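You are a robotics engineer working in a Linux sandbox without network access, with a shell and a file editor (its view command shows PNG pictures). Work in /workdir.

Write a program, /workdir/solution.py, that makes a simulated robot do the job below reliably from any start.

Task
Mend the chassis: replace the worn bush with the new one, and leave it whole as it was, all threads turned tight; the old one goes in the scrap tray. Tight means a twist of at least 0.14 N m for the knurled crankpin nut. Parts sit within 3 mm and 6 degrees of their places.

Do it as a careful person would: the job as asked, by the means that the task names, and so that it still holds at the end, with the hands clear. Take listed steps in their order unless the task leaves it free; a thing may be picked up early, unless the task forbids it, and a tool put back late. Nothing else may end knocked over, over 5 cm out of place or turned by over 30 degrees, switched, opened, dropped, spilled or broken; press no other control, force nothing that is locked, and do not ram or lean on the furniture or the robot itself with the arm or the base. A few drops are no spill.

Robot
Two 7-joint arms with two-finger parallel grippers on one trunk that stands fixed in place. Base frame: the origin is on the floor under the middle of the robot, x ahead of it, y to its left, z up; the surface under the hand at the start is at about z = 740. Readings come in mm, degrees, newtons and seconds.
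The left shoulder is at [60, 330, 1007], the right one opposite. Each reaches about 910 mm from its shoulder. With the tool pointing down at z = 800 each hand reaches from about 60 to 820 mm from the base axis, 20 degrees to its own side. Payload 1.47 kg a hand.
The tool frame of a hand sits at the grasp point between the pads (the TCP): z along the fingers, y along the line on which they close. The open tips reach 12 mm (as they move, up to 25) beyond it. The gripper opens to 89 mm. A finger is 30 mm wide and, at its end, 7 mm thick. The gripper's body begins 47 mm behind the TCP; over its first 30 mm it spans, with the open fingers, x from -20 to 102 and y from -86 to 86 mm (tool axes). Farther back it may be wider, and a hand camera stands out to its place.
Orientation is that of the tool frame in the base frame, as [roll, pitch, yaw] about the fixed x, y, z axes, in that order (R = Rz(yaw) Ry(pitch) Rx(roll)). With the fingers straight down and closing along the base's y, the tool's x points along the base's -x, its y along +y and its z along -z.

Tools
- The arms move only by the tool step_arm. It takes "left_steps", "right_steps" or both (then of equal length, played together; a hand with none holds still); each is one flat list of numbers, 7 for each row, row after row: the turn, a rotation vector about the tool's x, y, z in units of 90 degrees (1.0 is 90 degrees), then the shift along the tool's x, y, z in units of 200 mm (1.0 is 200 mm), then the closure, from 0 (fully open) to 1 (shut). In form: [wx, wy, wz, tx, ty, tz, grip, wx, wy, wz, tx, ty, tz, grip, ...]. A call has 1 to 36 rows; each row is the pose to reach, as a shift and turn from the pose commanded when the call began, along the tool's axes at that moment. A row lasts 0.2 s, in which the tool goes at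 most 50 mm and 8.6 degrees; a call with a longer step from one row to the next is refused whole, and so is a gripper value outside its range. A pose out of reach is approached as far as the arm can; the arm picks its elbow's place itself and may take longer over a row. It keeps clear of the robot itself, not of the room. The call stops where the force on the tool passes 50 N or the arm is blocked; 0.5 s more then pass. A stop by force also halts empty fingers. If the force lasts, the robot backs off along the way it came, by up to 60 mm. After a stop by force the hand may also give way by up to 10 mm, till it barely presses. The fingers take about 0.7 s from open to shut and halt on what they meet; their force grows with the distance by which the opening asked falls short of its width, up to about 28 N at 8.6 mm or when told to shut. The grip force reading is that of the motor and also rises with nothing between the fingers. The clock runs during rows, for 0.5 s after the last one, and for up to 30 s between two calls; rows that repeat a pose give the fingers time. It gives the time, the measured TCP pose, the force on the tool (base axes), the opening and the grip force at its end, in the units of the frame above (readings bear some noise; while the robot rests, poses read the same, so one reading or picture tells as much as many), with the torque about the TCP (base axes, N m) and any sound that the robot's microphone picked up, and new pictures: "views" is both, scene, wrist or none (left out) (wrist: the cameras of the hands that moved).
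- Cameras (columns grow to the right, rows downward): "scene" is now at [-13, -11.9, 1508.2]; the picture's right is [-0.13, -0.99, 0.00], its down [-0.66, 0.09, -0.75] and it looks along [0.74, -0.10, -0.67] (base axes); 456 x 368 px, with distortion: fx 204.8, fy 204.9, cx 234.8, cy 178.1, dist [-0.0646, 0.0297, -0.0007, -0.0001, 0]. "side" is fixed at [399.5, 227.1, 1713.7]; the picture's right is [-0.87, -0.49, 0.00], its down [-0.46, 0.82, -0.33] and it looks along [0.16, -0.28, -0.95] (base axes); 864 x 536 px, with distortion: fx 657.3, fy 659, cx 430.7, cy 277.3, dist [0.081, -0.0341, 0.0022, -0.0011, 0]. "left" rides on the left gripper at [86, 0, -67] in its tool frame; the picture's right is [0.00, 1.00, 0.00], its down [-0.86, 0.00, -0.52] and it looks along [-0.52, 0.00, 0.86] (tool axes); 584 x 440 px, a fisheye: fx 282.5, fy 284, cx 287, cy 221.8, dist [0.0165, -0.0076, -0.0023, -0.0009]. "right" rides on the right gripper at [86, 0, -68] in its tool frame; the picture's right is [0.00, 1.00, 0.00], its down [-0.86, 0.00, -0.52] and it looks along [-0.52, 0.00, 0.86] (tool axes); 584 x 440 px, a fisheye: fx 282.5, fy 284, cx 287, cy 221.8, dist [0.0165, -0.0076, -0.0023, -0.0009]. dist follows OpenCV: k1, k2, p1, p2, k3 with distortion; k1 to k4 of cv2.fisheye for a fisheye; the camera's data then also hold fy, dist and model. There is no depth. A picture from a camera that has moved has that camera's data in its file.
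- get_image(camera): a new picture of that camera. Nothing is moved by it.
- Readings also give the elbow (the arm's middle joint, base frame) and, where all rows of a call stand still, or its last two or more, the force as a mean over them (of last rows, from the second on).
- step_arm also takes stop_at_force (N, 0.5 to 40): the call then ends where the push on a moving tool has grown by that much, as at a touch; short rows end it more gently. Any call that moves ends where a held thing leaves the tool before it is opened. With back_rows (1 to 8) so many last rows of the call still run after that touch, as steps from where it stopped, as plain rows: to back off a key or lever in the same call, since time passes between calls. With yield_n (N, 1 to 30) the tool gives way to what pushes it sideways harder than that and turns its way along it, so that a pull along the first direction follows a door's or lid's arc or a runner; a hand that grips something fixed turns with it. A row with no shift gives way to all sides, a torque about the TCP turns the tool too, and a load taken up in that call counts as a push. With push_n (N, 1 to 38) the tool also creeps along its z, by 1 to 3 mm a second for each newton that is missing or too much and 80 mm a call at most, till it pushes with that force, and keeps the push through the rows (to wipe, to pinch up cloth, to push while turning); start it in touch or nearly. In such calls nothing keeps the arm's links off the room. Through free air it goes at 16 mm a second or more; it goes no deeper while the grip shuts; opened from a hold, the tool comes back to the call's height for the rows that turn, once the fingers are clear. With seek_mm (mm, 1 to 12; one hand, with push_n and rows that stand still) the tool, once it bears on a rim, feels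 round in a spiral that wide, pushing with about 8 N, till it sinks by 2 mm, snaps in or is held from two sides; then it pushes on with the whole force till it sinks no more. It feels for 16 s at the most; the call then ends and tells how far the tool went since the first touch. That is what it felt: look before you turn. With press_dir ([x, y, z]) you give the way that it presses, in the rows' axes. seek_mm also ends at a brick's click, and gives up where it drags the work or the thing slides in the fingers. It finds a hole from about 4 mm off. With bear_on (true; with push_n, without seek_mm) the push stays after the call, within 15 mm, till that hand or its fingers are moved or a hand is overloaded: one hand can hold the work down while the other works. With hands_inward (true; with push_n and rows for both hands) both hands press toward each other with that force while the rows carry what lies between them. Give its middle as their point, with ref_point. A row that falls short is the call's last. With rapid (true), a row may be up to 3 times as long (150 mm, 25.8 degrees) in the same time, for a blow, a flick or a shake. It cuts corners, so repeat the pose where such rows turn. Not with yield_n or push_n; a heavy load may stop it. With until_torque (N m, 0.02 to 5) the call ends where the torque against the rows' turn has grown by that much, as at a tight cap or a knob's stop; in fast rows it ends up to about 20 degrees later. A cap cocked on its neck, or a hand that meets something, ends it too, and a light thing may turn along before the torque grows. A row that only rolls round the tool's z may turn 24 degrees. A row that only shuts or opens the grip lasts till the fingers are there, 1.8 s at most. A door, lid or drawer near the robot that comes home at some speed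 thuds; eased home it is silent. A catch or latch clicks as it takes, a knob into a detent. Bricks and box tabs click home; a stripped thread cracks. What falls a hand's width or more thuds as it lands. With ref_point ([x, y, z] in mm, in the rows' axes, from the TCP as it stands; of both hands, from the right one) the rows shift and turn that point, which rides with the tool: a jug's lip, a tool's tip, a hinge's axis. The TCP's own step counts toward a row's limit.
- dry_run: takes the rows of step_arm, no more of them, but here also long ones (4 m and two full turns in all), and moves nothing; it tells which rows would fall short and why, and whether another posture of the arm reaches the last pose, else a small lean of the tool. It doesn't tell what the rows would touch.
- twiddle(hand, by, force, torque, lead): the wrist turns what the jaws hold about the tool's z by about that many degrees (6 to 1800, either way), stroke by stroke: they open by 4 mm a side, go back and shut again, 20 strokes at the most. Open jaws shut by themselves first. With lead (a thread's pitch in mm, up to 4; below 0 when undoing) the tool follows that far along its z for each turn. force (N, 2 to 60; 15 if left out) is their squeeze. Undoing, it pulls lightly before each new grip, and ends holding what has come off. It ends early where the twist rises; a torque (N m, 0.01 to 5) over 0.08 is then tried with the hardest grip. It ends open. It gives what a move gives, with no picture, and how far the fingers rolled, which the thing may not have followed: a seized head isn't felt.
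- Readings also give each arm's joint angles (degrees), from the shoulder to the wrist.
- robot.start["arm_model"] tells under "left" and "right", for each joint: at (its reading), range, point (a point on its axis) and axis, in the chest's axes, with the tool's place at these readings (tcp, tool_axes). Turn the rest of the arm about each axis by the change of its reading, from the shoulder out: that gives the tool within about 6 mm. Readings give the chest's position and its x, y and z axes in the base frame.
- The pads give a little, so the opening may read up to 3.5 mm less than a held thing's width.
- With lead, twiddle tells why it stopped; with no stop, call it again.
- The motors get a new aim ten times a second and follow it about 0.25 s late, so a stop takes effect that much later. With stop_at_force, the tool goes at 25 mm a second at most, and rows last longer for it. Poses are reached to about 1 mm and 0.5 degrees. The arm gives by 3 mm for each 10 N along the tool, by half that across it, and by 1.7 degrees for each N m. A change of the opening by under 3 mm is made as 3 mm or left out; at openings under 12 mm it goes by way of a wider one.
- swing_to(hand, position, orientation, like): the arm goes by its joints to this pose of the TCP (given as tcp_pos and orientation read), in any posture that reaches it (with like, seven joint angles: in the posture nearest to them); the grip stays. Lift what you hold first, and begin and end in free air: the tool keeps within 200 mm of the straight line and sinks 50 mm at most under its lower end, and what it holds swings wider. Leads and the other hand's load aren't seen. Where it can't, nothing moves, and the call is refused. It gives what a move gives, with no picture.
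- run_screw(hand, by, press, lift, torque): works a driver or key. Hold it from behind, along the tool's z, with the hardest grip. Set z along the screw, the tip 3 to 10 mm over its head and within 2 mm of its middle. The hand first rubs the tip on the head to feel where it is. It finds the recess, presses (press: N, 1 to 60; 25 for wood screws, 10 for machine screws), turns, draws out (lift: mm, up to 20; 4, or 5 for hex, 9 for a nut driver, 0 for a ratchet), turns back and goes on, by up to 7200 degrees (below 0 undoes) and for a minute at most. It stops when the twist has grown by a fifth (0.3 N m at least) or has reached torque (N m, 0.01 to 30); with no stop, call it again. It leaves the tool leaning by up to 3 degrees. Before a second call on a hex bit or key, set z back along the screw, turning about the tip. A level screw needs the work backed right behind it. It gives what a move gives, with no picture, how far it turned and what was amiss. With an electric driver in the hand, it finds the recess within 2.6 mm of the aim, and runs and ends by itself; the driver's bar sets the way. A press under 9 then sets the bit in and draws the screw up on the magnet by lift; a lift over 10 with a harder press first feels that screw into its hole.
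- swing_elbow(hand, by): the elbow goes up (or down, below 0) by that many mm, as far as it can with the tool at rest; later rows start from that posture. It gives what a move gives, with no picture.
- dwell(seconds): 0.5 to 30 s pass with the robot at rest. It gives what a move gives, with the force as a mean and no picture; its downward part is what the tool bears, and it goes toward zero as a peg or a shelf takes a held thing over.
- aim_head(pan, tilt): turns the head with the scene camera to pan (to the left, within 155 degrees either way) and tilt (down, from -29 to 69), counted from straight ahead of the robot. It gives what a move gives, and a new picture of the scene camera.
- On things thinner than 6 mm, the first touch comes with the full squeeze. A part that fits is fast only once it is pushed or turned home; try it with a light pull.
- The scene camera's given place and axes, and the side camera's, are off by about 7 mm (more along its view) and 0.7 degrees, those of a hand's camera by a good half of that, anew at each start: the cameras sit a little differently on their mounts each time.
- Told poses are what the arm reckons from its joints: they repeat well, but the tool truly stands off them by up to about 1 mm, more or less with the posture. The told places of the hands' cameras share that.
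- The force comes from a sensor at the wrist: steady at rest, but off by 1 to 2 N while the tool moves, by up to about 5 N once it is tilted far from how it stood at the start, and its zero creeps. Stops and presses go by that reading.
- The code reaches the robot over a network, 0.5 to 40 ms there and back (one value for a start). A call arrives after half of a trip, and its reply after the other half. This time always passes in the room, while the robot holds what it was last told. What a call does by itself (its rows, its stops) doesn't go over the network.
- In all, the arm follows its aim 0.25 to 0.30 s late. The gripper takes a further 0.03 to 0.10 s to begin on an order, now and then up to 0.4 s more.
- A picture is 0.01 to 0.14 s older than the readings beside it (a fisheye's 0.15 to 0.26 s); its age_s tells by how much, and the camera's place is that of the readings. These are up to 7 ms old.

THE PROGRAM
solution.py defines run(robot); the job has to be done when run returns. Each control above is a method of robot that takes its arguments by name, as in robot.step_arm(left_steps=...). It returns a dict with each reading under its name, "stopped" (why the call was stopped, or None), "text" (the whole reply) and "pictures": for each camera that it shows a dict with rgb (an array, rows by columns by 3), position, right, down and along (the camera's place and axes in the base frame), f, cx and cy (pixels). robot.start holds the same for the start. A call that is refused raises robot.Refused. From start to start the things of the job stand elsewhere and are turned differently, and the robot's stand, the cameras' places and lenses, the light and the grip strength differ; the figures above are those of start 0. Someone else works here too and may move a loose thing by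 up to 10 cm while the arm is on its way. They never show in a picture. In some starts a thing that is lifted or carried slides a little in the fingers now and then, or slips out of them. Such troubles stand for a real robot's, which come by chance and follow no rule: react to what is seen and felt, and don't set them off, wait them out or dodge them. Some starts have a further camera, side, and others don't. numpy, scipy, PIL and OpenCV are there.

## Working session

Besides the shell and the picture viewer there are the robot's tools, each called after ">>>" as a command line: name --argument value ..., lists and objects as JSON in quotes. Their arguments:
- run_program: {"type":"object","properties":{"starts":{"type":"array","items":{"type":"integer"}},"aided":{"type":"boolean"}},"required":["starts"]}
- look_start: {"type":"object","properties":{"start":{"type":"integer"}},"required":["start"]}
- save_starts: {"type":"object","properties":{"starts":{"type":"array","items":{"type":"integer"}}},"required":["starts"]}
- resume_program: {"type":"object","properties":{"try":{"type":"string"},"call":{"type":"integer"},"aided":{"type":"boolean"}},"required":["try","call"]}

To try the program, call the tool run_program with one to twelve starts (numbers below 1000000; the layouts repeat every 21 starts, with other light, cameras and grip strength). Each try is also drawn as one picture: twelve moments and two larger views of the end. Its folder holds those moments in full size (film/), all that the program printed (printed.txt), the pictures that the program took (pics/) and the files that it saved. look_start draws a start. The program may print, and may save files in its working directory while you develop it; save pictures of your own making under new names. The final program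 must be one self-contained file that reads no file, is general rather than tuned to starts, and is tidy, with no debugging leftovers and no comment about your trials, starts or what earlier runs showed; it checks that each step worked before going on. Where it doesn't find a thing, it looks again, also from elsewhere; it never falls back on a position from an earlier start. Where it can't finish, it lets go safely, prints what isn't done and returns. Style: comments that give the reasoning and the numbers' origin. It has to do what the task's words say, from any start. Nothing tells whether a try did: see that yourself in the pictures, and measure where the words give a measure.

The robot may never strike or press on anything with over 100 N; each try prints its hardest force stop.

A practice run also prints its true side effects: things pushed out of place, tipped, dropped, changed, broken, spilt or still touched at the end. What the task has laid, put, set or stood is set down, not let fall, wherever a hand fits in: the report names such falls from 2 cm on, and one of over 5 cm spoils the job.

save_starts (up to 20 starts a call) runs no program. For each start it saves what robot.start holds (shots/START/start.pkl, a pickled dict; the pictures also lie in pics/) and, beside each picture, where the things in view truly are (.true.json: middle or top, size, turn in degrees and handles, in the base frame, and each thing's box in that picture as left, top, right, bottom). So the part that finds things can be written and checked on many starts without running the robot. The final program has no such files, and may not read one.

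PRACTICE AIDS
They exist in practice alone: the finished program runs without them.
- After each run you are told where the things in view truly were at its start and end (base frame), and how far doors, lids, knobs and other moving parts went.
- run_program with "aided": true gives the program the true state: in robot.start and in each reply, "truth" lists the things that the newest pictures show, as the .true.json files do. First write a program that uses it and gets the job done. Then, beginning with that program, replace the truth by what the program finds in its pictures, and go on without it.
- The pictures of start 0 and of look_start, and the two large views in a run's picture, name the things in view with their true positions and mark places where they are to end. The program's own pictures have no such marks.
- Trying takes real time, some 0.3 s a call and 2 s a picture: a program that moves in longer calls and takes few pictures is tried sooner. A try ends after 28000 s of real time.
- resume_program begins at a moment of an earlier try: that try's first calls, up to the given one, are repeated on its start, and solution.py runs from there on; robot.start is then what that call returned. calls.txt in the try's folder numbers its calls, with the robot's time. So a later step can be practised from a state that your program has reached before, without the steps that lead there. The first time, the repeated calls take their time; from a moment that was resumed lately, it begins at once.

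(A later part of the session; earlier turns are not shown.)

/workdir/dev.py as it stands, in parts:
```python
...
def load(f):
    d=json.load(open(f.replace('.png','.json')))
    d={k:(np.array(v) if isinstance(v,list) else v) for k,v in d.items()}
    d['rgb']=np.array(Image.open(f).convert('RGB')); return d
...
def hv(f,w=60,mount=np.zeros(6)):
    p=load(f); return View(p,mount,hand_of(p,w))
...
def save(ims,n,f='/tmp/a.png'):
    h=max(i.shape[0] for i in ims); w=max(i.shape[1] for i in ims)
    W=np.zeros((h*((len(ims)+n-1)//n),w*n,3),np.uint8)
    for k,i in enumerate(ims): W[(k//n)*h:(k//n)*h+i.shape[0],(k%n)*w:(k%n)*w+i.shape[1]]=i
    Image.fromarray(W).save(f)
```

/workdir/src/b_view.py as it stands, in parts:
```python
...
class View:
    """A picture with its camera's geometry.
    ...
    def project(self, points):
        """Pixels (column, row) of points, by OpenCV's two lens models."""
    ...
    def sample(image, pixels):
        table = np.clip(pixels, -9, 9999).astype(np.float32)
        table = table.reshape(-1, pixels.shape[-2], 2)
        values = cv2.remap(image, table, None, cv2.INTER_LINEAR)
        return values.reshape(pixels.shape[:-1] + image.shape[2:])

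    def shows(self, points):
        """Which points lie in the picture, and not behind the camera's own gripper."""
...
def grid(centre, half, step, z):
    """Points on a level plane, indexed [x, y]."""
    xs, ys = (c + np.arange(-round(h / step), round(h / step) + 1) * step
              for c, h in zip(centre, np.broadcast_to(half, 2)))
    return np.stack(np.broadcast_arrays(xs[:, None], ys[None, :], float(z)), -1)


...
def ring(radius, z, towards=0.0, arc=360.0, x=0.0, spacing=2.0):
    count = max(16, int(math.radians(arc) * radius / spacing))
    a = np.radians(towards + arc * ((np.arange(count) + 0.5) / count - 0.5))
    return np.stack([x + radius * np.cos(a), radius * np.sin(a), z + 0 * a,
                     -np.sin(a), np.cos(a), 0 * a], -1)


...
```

View /tmp/a.png

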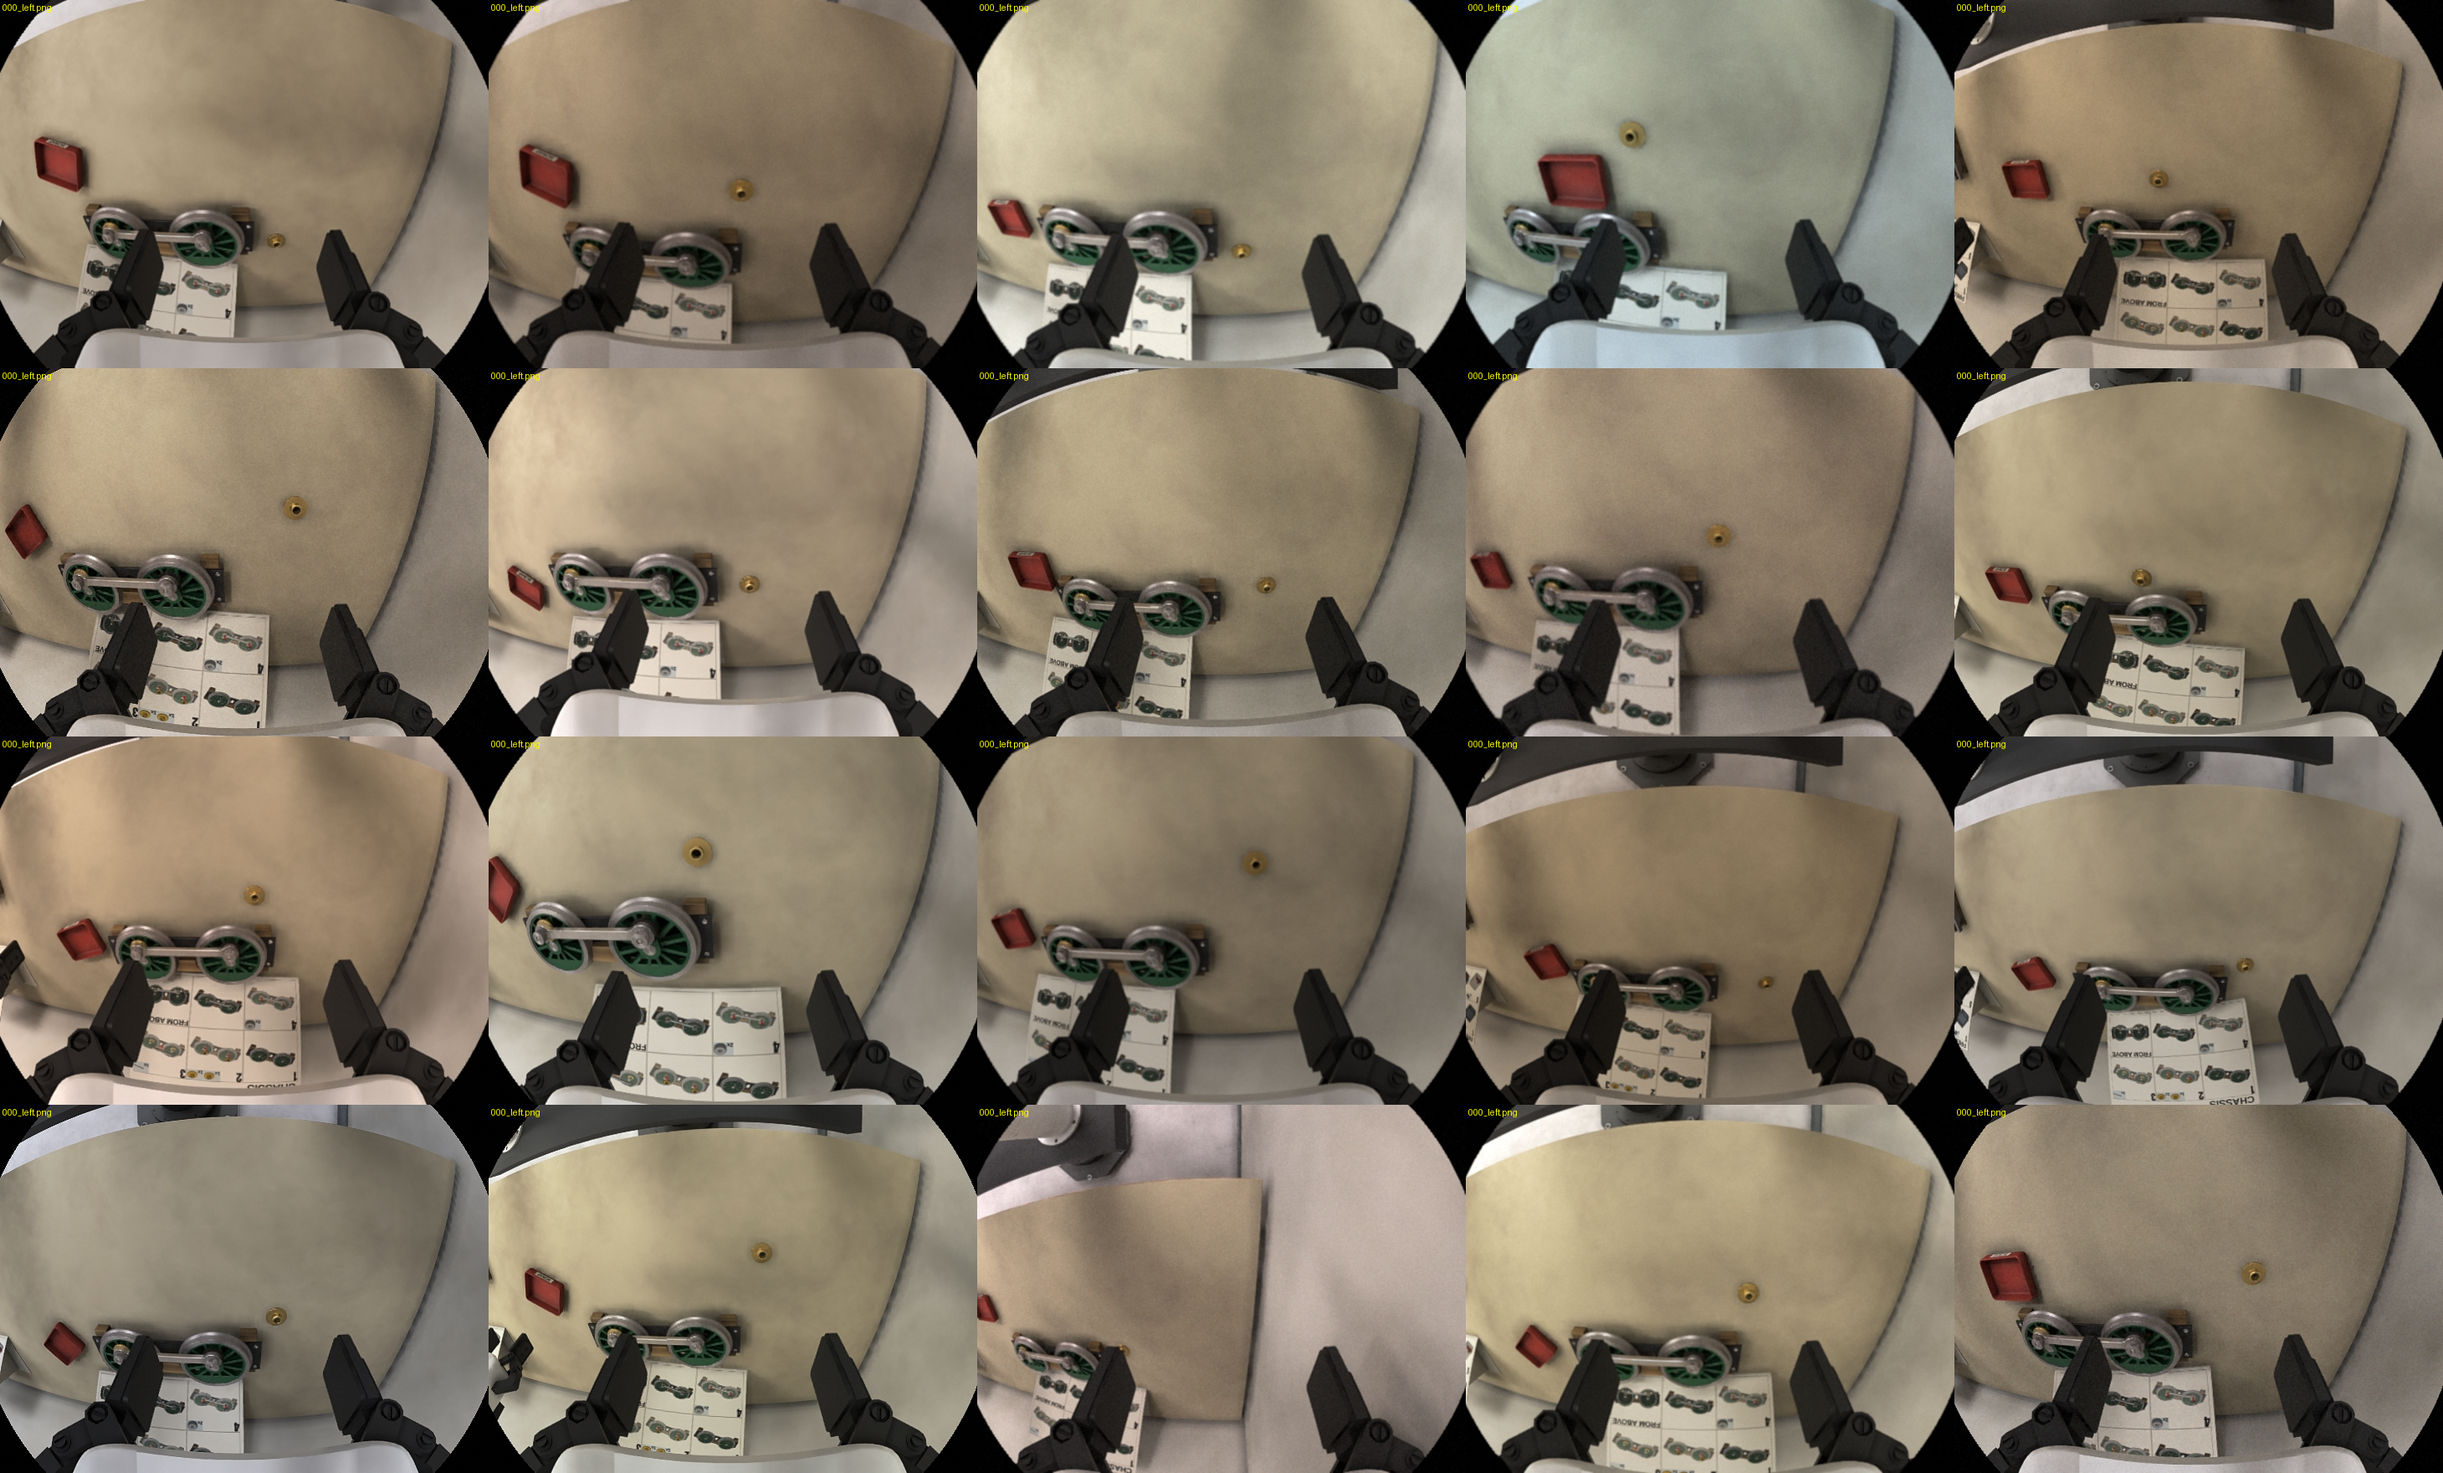

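```bash
cd /workdir && cat > t3.py <<'E'
from dev import *
for s in range(20):
    d=pickle.load(open(f'shots/{s}/start.pkl','rb'))
    print(s,*[np.round(d[h+'_joint angles']).astype(int).tolist()+np.round(d[h+'_elbow']).astype(int).tolist() for h in ('left','right')])
print(d['text']); print([ (j['range']) for j in d['arm_model']['left']['joints']] if 'joints' in d['arm_model']['left'] else d['arm_model']['left'])
E
python t3.py; tail -40 runs/010_start0/printed.txt | cut -c1-260
```

```text
0 [40, -12, -13, 114, -3, 78, -152, 58, 347, 1304] [79, -35, -47, 125, -25, 82, -138, 71, -474, 1267]
1 [38, -20, -16, 128, -6, 71, -155, 27, 374, 1300] [83, -29, -49, 120, -22, 80, -139, 85, -445, 1280]
2 [-59, -37, 46, 130, 26, 79, 155, 16, 186, 1264] [31, -6, -1, 109, 0, 76, -150, 80, -319, 1304]
3 [54, -17, -34, 123, -10, 71, -156, 59, 382, 1300] [82, -30, -47, 118, -22, 84, -139, 82, -449, 1279]
4 [72, -36, -30, 118, -17, 94, -134, 43, 467, 1271] [57, -19, -18, 115, -6, 83, -140, 48, -378, 1301]
5 [40, -14, -14, 114, -3, 79, -153, 53, 352, 1304] [64, -32, -25, 119, -13, 91, -138, 29, -441, 1281]
6 [68, -28, -45, 120, -19, 81, -150, 55, 439, 1284] [83, -29, -49, 120, -22, 81, -139, 85, -447, 1280]
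7 [61, -23, -22, 120, -9, 81, -138, 44, 400, 1296] [62, -34, -24, 121, -13, 90, -138, 22, -449, 1277]
8 [67, -36, -45, 124, -25, 84, -149, 39, 478, 1265] [21, -4, 4, 111, 0, 73, -155, 89, -315, 1303]
9 [81, -48, -45, 125, -32, 92, -134, 68, 525, 1231] [42, -8, -12, 116, -2, 72, -150, 77, -330, 1304]
10 [77, -40, -41, 114, -25, 97, -140, 58, 489, 1258] [26, -4, 4, 111, 0, 73, -150, 86, -313, 1303]
11 [112, -46, -81, 100, -45, 89, -144, 186, 499, 1217] [59, -24, -21, 119, -9, 84, -139, 38, -405, 1294]
12 [38, -18, -14, 117, -5, 80, -154, 34, 367, 1301] [80, -32, -45, 116, -22, 88, -140, 75, -456, 1276]
13 [68, -38, -27, 120, -16, 95, -136, 28, 472, 1267] [-20, 8, -21, 86, 3, 86, 139, 140, -379, 1290]
14 [60, -36, -23, 120, -13, 93, -139, 13, 454, 1274] [83, -24, -50, 120, -19, 77, -140, 88, -424, 1288]
15 [82, -43, -47, 124, -30, 89, -135, 74, 507, 1246] [43, -13, -4, 105, -1, 88, -142, 52, -343, 1304]
16 [66, -38, -26, 120, -16, 95, -137, 22, 470, 1267] [84, -17, -51, 118, -14, 73, -142, 96, -388, 1297]
17 [-52, -14, -3, 106, -1, 88, 126, 45, 316, 1304] [8, 7, 22, 94, -3, 79, -149, 141, -298, 1292]
18 [81, -47, -45, 125, -32, 92, -134, 68, 523, 1233] [60, -11, -30, 114, -6, 75, -148, 77, -352, 1303]
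19 [67, -38, -45, 128, -26, 81, -148, 36, 483, 1261] [36, -10, 4, 112, 1, 78, -140, 60, -326, 1305]
time_s: 0.0
left_tcp_pos: [412.7, 282.9, 1032.0]
left_orientation: [-180.0, 0.0, 179.9]
left_wrist_force: [0.0, 0.0, 0.0]
left_moment: [0.0, 0.0, 0.0]
left_width: 88.8
left_gripper_force: 0.1
left_joint angles: [67.1, -37.7, -45.4, 128.1, -26.2, 81.4, -147.6]
left_elbow: [36.2, 483.1, 1260.9]
right_tcp_pos: [388.2, -52.9, 1060.4]
right_orientation: [179.9, 0.0, -180.0]
right_wrist_force: [0.0, 0.0, 0.0]
right_moment: [0.0, 0.0, 0.0]
right_width: 88.8
right_gripper_force: 0.1
right_joint angles: [35.9, -9.8, 3.8, 112.1, 0.7, 77.6, -140.5]
right_elbow: [60.1, -326.0, 1305.0]
chest position: [-0.0, 0.1, 1007.2]
chest axes: [[1.0, 0.0004, 0.0], [-0.0004, 1.0, 0.0], [0.0, 0.0, 1.0]]
head pan, tilt: [11.7, 51.7]
{'at': [67.11, -37.68, -45.42, 128.06, -26.15, 81.36, -147.58], 'range': [[-175.0, 175.0], [-116.0, 118.0], [-175.0, 175.0], [-3.0, 181.0], [-175.0, 175.0], [-95.0, 178.0], [-175.0, 175.0]], 'point': [[60.0, 330.0, 0.0], [60.0, 330.0, 0.0], [-9.7, 495.0, 231.9], [36.1, 482.7, 254.4], [348.7, 323.7, 271.8], [348.7, 323.7, 271.8], [412.8, 282.8, 174.9]], 'axis': [[0.0, 0.0, -1.0], [0.9212, 0.389, 0.0], [0.2378, -0.5631, -0.7914], [0.4274, 0.7923, -0.4354], [-0.8334, 0.5319, 0.15], [0.5381, 0.8429, 0.0005], [-0.0005, -0.0002, 1.0]], 'slides': [False, False, False, False, False, False, False], 'tcp': [412.9, 282.8, 25.1], 'tool_axes': [[-1.0, 0.0022, -0.0005], [0.0022, 1.0, 0.0002], [0.0005, 0.0002, -1.0]]}
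     T [([659.0, 80.0, 830.0], 18.0, 0), ([400.0, -130.0, 746.0], 6.0, 0)]
in t=356.4 l p=[658.8,79.9,848.6] e=[-0.2,-0.1,-0.3] yaw=9 j7=-152 F=[-0.7,-1.2,-0.1] Mz=0.01 w=25.7 
     T [([659.0, 80.0, 829.0], 58.0, 0), ([400.0, -130.0, 746.0], 6.0, 0)]
in t=365.3 l p=[658.8,79.6,847.5] e=[-0.2,-0.4,-0.3] yaw=9 j7=-152 F=[-0.4,-1.0,0.2] Mz=0.03 w=26.0 
     T [([659.0, 80.0, 828.0], 98.0, 0), ([400.0, -130.0, 746.0], 6.0, 0)]
in t=374.4 l p=[659.0,79.9,846.6] e=[0.0,-0.1,-0.1] yaw=9 j7=-152 F=[-0.4,-0.4,0.2] Mz=0.0 w=26.0 
in t=383.1 l p=[658.7,79.8,845.6] e=[-0.3,-0.2,0.0] yaw=9 j7=-152 F=[-0.4,-0.9,0.2] Mz=0.0 w=25.7 
in t=391.8 l p=[659.1,80.0,844.2] e=[0.1,0.0,-0.2] yaw=9 j7=-152 F=[-0.7,-1.2,-0.3] Mz=0.0 w=25.7 
in t=401.7 l p=[659.1,79.9,843.3] e=[0.1,-0.1,-0.0] yaw=9 j7=-152 F=[-0.4,-0.3,0.1] Mz=0.01 w=26.0 
in t=410.1 l p=[658.5,80.6,842.2] e=[-0.5,0.6,0.0] yaw=99 j7=-70 F=[-1.9,1.5,0.3] Mz=-0.13 w=26.0 stopped in row 12 (left hand): the torque grew by the amount
     T [([659.0, 80.0, 822.0], 31.0, 0), ([400.0, -130.0, 746.0], 6.0, 0)]
tight t=411.3 l p=[658.5,80.5,842.2] e=[-0.5,0.5,0.0] yaw=96 j7=-72 F=[-0.5,2.8,0.3] Mz=0.16 w=26.0 
tight t=412.5 l p=[658.6,80.2,842.2] e=[-0.4,0.2,0.0] yaw=93 j7=-74 F=[-0.4,2.3,0.1] Mz=0.17 w=26.0 
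tight t=413.7 l p=[658.7,79.9,842.0] e=[-0.3,-0.1,-0.2] yaw=90 j7=-77 F=[-0.6,0.3,0.3] Mz=0.17 w=25.7 
tight t=414.8 l p=[658.7,79.9,842.0] e=[-0.3,-0.1,-0.2] yaw=87 j7=-80 F=[-0.6,0.6,0.2] Mz=0.22 w=25.7 
tight t=416.0 l p=[658.7,79.9,842.0] e=[-0.3,-0.1,-0.2] yaw=84 j7=-83 F=[-1.1,0.2,0.2] Mz=0.23 w=25.7 
tight t=417.2 l p=[658.7,79.9,842.0] e=[-0.3,-0.1,-0.2] yaw=81 j7=-85 F=[-0.6,-0.2,0.1] Mz=0.25 w=25.7 
tight t=418.4 l p=[658.8,79.9,842.0] e=[-0.2,-0.1,-0.2] yaw=78 j7=-88 F=[-0.6,0.0,0.3] Mz=0.26 w=25.7 
tight t=419.5 l p=[658.8,79.9,841.9] e=[-0.2,-0.1,-0.3] yaw=75 j7=-90 F=[-0.7,0.0,0.0] Mz=0.29 w=25.7 
     T [([659.0, 80.0, 822.0], 16.0, 0), ([400.0, -130.0, 746.0], 6.0, 0)]
nut t=430.3 r p=[399.8,-131.1,765.8] e=[-0.2,-1.1,-0.7] yaw=-5 j7=-152 F=[0.2,-1.0,0.5] Mz=0.01 w=25.7 
     T [([659.0, 80.0, 822.0], 16.0, 0), ([658.0, -120.0, 846.0], -6.0, 0)]
seek t=443.9 r p=[659.8,-120.2,849.1] e=[0.0,0.0,0.0] yaw=-16 j7=-156 F=[0.8,-0.4,0.5] Mz=0.01 w=25.7 stopped in row 8 (right hand): it sank and bears again,or i
    | the right tool went since the first touch: [-2.3, -1.3, -4.7]
     T [([659.0, 80.0, 822.0], 16.0, 0), ([659.0, -120.0, 830.0], -6.0, 0)]
     T [([659.0, 80.0, 822.0], 16.0, 0), ([659.0, -120.0, 830.0], -6.0, 0)]
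inpush t=452.2 r p=[659.4,-120.2,848.3] e=[0.4,-0.2,0.0] yaw=-340 j7=153 F=[-1.5,-1.0,3.6] Mz=0.02 w=26.0 
     T [([659.0, 80.0, 822.0], 16.0, 0), ([659.0, -120.0, 829.0], 34.0, 0)]
inpush t=462.7 r p=[659.0,-120.0,845.6] e=[0.0,0.0,0.0] yaw=-339 j7=155 F=[-1.4,-2.8,2.1] Mz=0.02 w=26.0 
     T [([659.0, 80.0, 822.0], 16.0, 0), ([659.0, -120.0, 828.0], 73.0, 0)]
in t=473.4 r p=[659.0,-120.4,843.7] e=[0.0,-0.4,-0.8] yaw=-339 j7=155 F=[-0.4,-4.2,0.2] Mz=0.02 w=26.0 
in t=482.9 r p=[659.1,-120.1,842.7] e=[0.1,-0.1,-0.7] yaw=-339 j7=155 F=[-0.1,-1.8,0.2] Mz=0.02 w=25.7 
in t=492.0 r p=[659.3,-120.1,841.7] e=[0.3,-0.1,-0.6] yaw=-339 j7=155 F=[0.2,-0.9,0.1] Mz=-0.03 w=25.7 
in t=500.7 r p=[658.9,-120.5,840.4] e=[-0.1,-0.5,-0.8] yaw=-339 j7=154 F=[-1.1,-3.1,0.1] Mz=0.03 w=26.0 
in t=508.6 r p=[659.1,-120.1,839.8] e=[0.1,-0.1,0.0] yaw=-203 j7=27 F=[0.1,-0.7,0.2] Mz=-0.03 w=26.0 stopped in row 9 (right hand): the torque grew by the amount
twiddle t=522.1 r p=[659.3,-120.5,840.0] e=[0.3,-0.5,0.2] yaw=-203 j7=46 F=[0.3,-0.5,-0.1] Mz=0.0 w=38.8 the twist at the wrist rose to the torque asked for
    | fingers rolled: 31.0
    | strokes: 2
    | stopped: the twist at the wrist rose to the torque asked for
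     T [([659.0, 80.0, 822.0], 16.0, 0), ([659.0, -120.0, 822.0], 0.0, 0)]
```

```bash
cd /workdir && cat > t3.py <<'E'
from dev import *
ims=[]
for f,z in (('runs/008_start0/pics/001_left.png',770),('runs/008_start0/pics/001_left.png',740),('shots/0/pics/000_side.png',770),('shots/11/pics/000_left.png',750)):
    v=View(load(f)); c=(695,-20) if 'shots/11' not in f else (695,80)
    g=grid(c,(140,260),0.5,z); im=v.sample(v.picture['rgb'],v.project(g)).copy()
    for k in range(-120,121,40): cv2.line(im,(0,280+2*k),(1040,280+2*k),(0,255,255),1); cv2.putText(im,str(k),(2,278+2*k),0,.4,(0,0,0))
    for k in range(-240,241,40): cv2.line(im,(520+2*k,0),(520+2*k,560),(0,255,255),1); cv2.putText(im,str(k),(522+2*k,12),0,.4,(0,0,0))
    ims.append(im)
save(ims,2)
E
python t3.py; cat shots/0/pics/000_side.true.json | head -c 1500; tail -5 runs/010_start0/calls.txt
```

```text
{"time_s": 0.0, "things": [{"name": "new bush", "centre": [732.0, 236.0, 747.0], "size": [44.0, 44.0, 14.0], "yaw": -63.0, "tilt": 0, "foot_top_z": [740.0, 754.0], "box": [210, 374, 243, 405]}, {"name": "crankpin bush", "centre": [659.0, -120.0, 808.0], "size": [44.0, 44.0, 14.0], "yaw": -90.0, "tilt": 0, "foot_top_z": [801.0, 815.0], "box": [377, 190, 407, 216]}, {"name": "short coupling rod", "centre": [659.0, -20.0, 810.0], "size": [236.0, 36.0, 10.0], "yaw": -90.0, "tilt": 0, "foot_top_z": [805.0, 815.0], "box": [307, 189, 405, 324]}, {"name": "knurled crankpin nut", "centre": [659.0, 80.0, 822.0], "size": [26.0, 26.0, 12.0], "yaw": -90.0, "tilt": 0, "foot_top_z": [816.0, 829.0], "box": [308, 299, 328, 318]}, {"name": "knurled crankpin nut", "centre": [659.0, -120.0, 822.0], "size": [26.0, 26.0, 12.0], "yaw": -90.0, "tilt": 0, "foot_top_z": [816.0, 829.0], "box": [383, 187, 400, 206]}, {"name": "worn bush",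 "centre": [659.0, 80.0, 808.0], "size": [44.0, 44.0, 14.0], "yaw": -90.0, "tilt": 0, "foot_top_z": [801.0, 815.0], "box": [305, 298, 336, 328]}, {"name": "tray", "top": [521.0, -252.0, 744.0], "size": [124.0, 94.0], "yaw": -109.0}, {"name": "scrap tray", "centre": [521.0, -252.0, 754.0], "size": [130.0, 100.0, 28.0], "yaw": -109.0, "tilt": 0, "foot_top_z": [740.0, 768.0], "box": [461, 142, 560, 235]}]}275 505.2 s step_arm
276 506.1 s step_arm
277 508.6 s step_arm
278 522.1 s twiddle
279 522.2 s get_image
```

View /tmp/a.png

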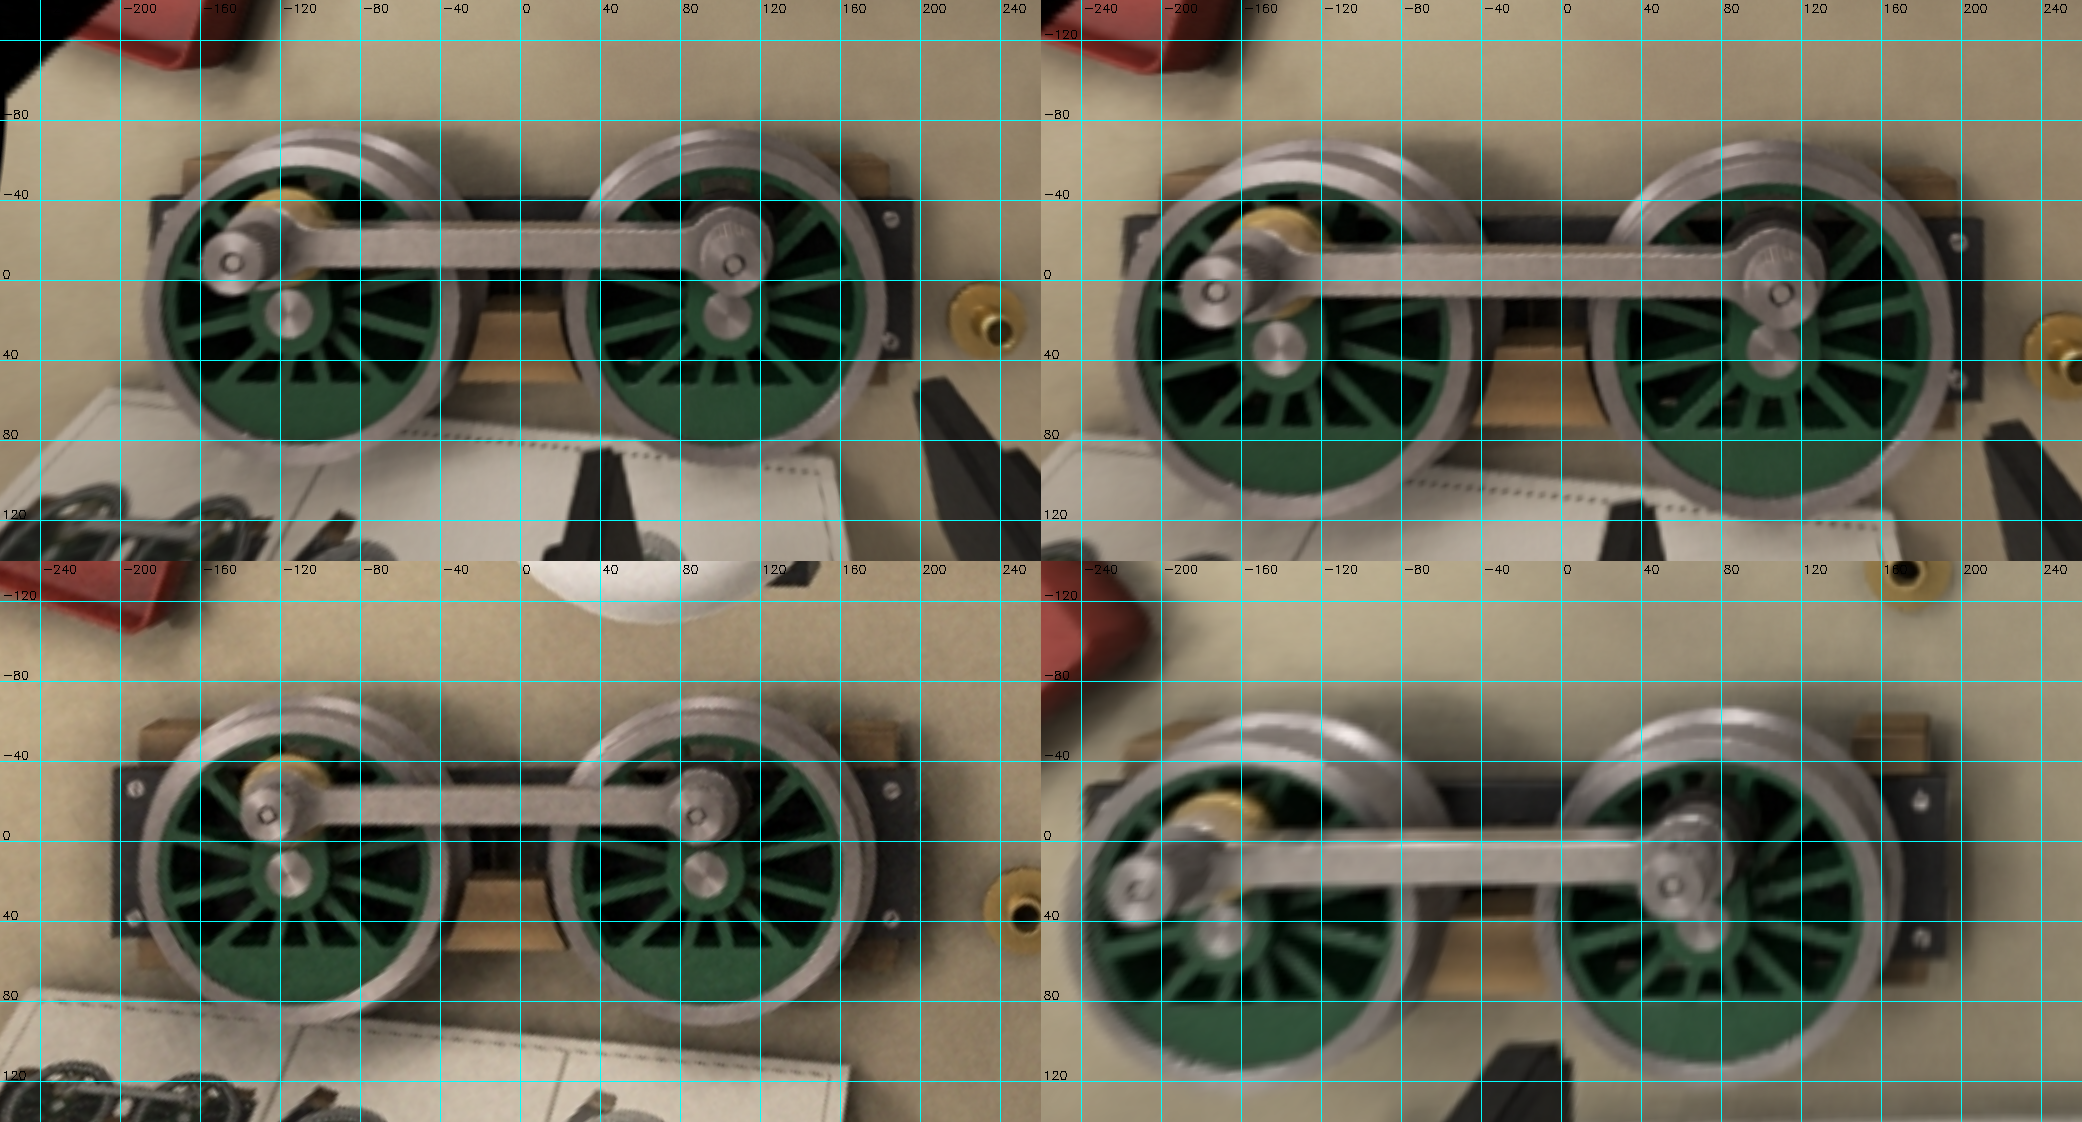

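```bash
cd /workdir && cat > t3.py <<'E'
from dev import *
np.set_printoptions(suppress=True,linewidth=220,precision=2)
def things(s):
    seen={}
    for f in glob.glob(f'shots/{s}/pics/*.true.json'):
        for t in json.load(open(f))['things']: seen[t['name']]=t
    return seen
def feat(v,p):
    p=p.reshape(-1,3); ok=v.shows(p)
    if ok.mean()<.6: return None
    c=v.sample(v.colour,v.project(p[ok])); r,g,b=c.T
    return np.c_[g,(r-g)/(r+g),(b-g)/(b+g)]
out={}
for s in range(20):
    T=things(s)
    for h in ('left','right'):
        v=hv(f'shots/{s}/pics/000_{h}.png',88.7)
        rod=T['short coupling rod']['centre']; 
        for n,p in (('brass',ring(16,744)[:,:3]+at(T['new bush']['centre'],0)),('tray',grid(T['tray']['top'],30,5,750)),('rod',grid(rod,(2,70),2,815)),('green',grid((rod[0]+90,rod[1]+100),(3,20),2,793)),('table',grid((380,100),(40,300),10,740))):
            f=feat(v,p)
            if f is not None: out.setdefault(n,[]).append(np.r_[np.median(f,0),np.percentile(f,2,axis=0),np.percentile(f,98,axis=0)])
for n,a in out.items():
    a=np.array(a); print(n,len(a)); print(np.percentile(a,[0,10,50,90,100],axis=0))
P='runs/008_start0/pics/'
for f,p in (('056_left',grid((479,250),7,1,752)),('112_right',grid((400,-130),7,1,752)),('129_right',grid((500,20),(5,80),2,750))):
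    v=hv(P+f+'.png',40); print(f,np.percentile(feat(v,p),[5,50,95],axis=0))
E
python t3.py; grep -n "worn\|T \[" runs/008_start0/printed.txt | tail -12 | cut -c1-200
```

```text
brass 35
[[ 0.55  0.02 -0.18  0.31 -0.01 -0.35  0.64  0.06 -0.16]
 [ 0.59  0.03 -0.18  0.37  0.   -0.3   0.69  0.07 -0.15]
 [ 0.68  0.05 -0.16  0.55  0.02 -0.23  0.82  0.08 -0.06]
 [ 0.78  0.06 -0.09  0.64  0.05 -0.2   0.95  0.09 -0.  ]
 [ 0.86  0.06 -0.05  0.67  0.06 -0.17  1.04  0.11  0.  ]]
tray 32
[[ 0.29  0.33 -0.01  0.17  0.2  -0.04  0.32  0.36  0.01]
 [ 0.32  0.35  0.    0.21  0.3  -0.04  0.35  0.39  0.02]
 [ 0.35  0.39  0.01  0.28  0.34 -0.01  0.4   0.42  0.03]
 [ 0.41  0.41  0.03  0.33  0.36  0.01  0.47  0.44  0.05]
 [ 0.47  0.42  0.04  0.35  0.37  0.02  0.5   0.45  0.06]]
green 17
[[ 0.42 -0.28 -0.08  0.25 -0.35 -0.13  0.44 -0.26 -0.07]
 [ 0.45 -0.28 -0.08  0.42 -0.3  -0.09  0.48 -0.25 -0.06]
 [ 0.5  -0.26 -0.07  0.47 -0.28 -0.08  0.53 -0.21 -0.05]
 [ 0.53 -0.17 -0.03  0.5  -0.26 -0.07  0.75 -0.05  0.05]
 [ 0.55 -0.16 -0.02  0.51 -0.25 -0.07  0.78 -0.04  0.06]]
table 38
[[ 0.97 -0.   -0.    0.72 -0.02 -0.01  1.14  0.    0.  ]
 [ 1.01 -0.   -0.    0.82 -0.01 -0.01  1.19  0.    0.  ]
 [ 1.05 -0.   -0.    0.9  -0.01 -0.01  1.24  0.01  0.01]
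 [ 1.1   0.    0.    0.97 -0.   -0.01  1.27  0.01  0.01]
 [ 1.11  0.    0.    0.99 -0.   -0.    1.3   0.01  0.02]]
rod 17
[[ 0.49 -0.02  0.02  0.22 -0.21 -0.12  0.75 -0.01  0.06]
 [ 0.62 -0.01  0.03  0.35 -0.13 -0.02  0.8  -0.    0.06]
 [ 0.83 -0.01  0.06  0.77 -0.01  0.05  0.89 -0.    0.06]
 [ 0.95 -0.    0.06  0.87 -0.01  0.05  1.02  0.03  0.08]
 [ 1.04  0.    0.08  0.9  -0.01  0.07  1.29  0.08  0.1 ]]
056_left [[ 0.25 -0.01  0.05]
 [ 0.67 -0.01  0.07]
 [ 0.77  0.02  0.08]]
112_right [[ 0.2  -0.01  0.05]
 [ 0.59 -0.    0.07]
 [ 0.71  0.02  0.08]]
129_right [[ 0.6  -0.06  0.05]
 [ 1.56 -0.05  0.09]
 [ 1.6   0.    0.11]]
```

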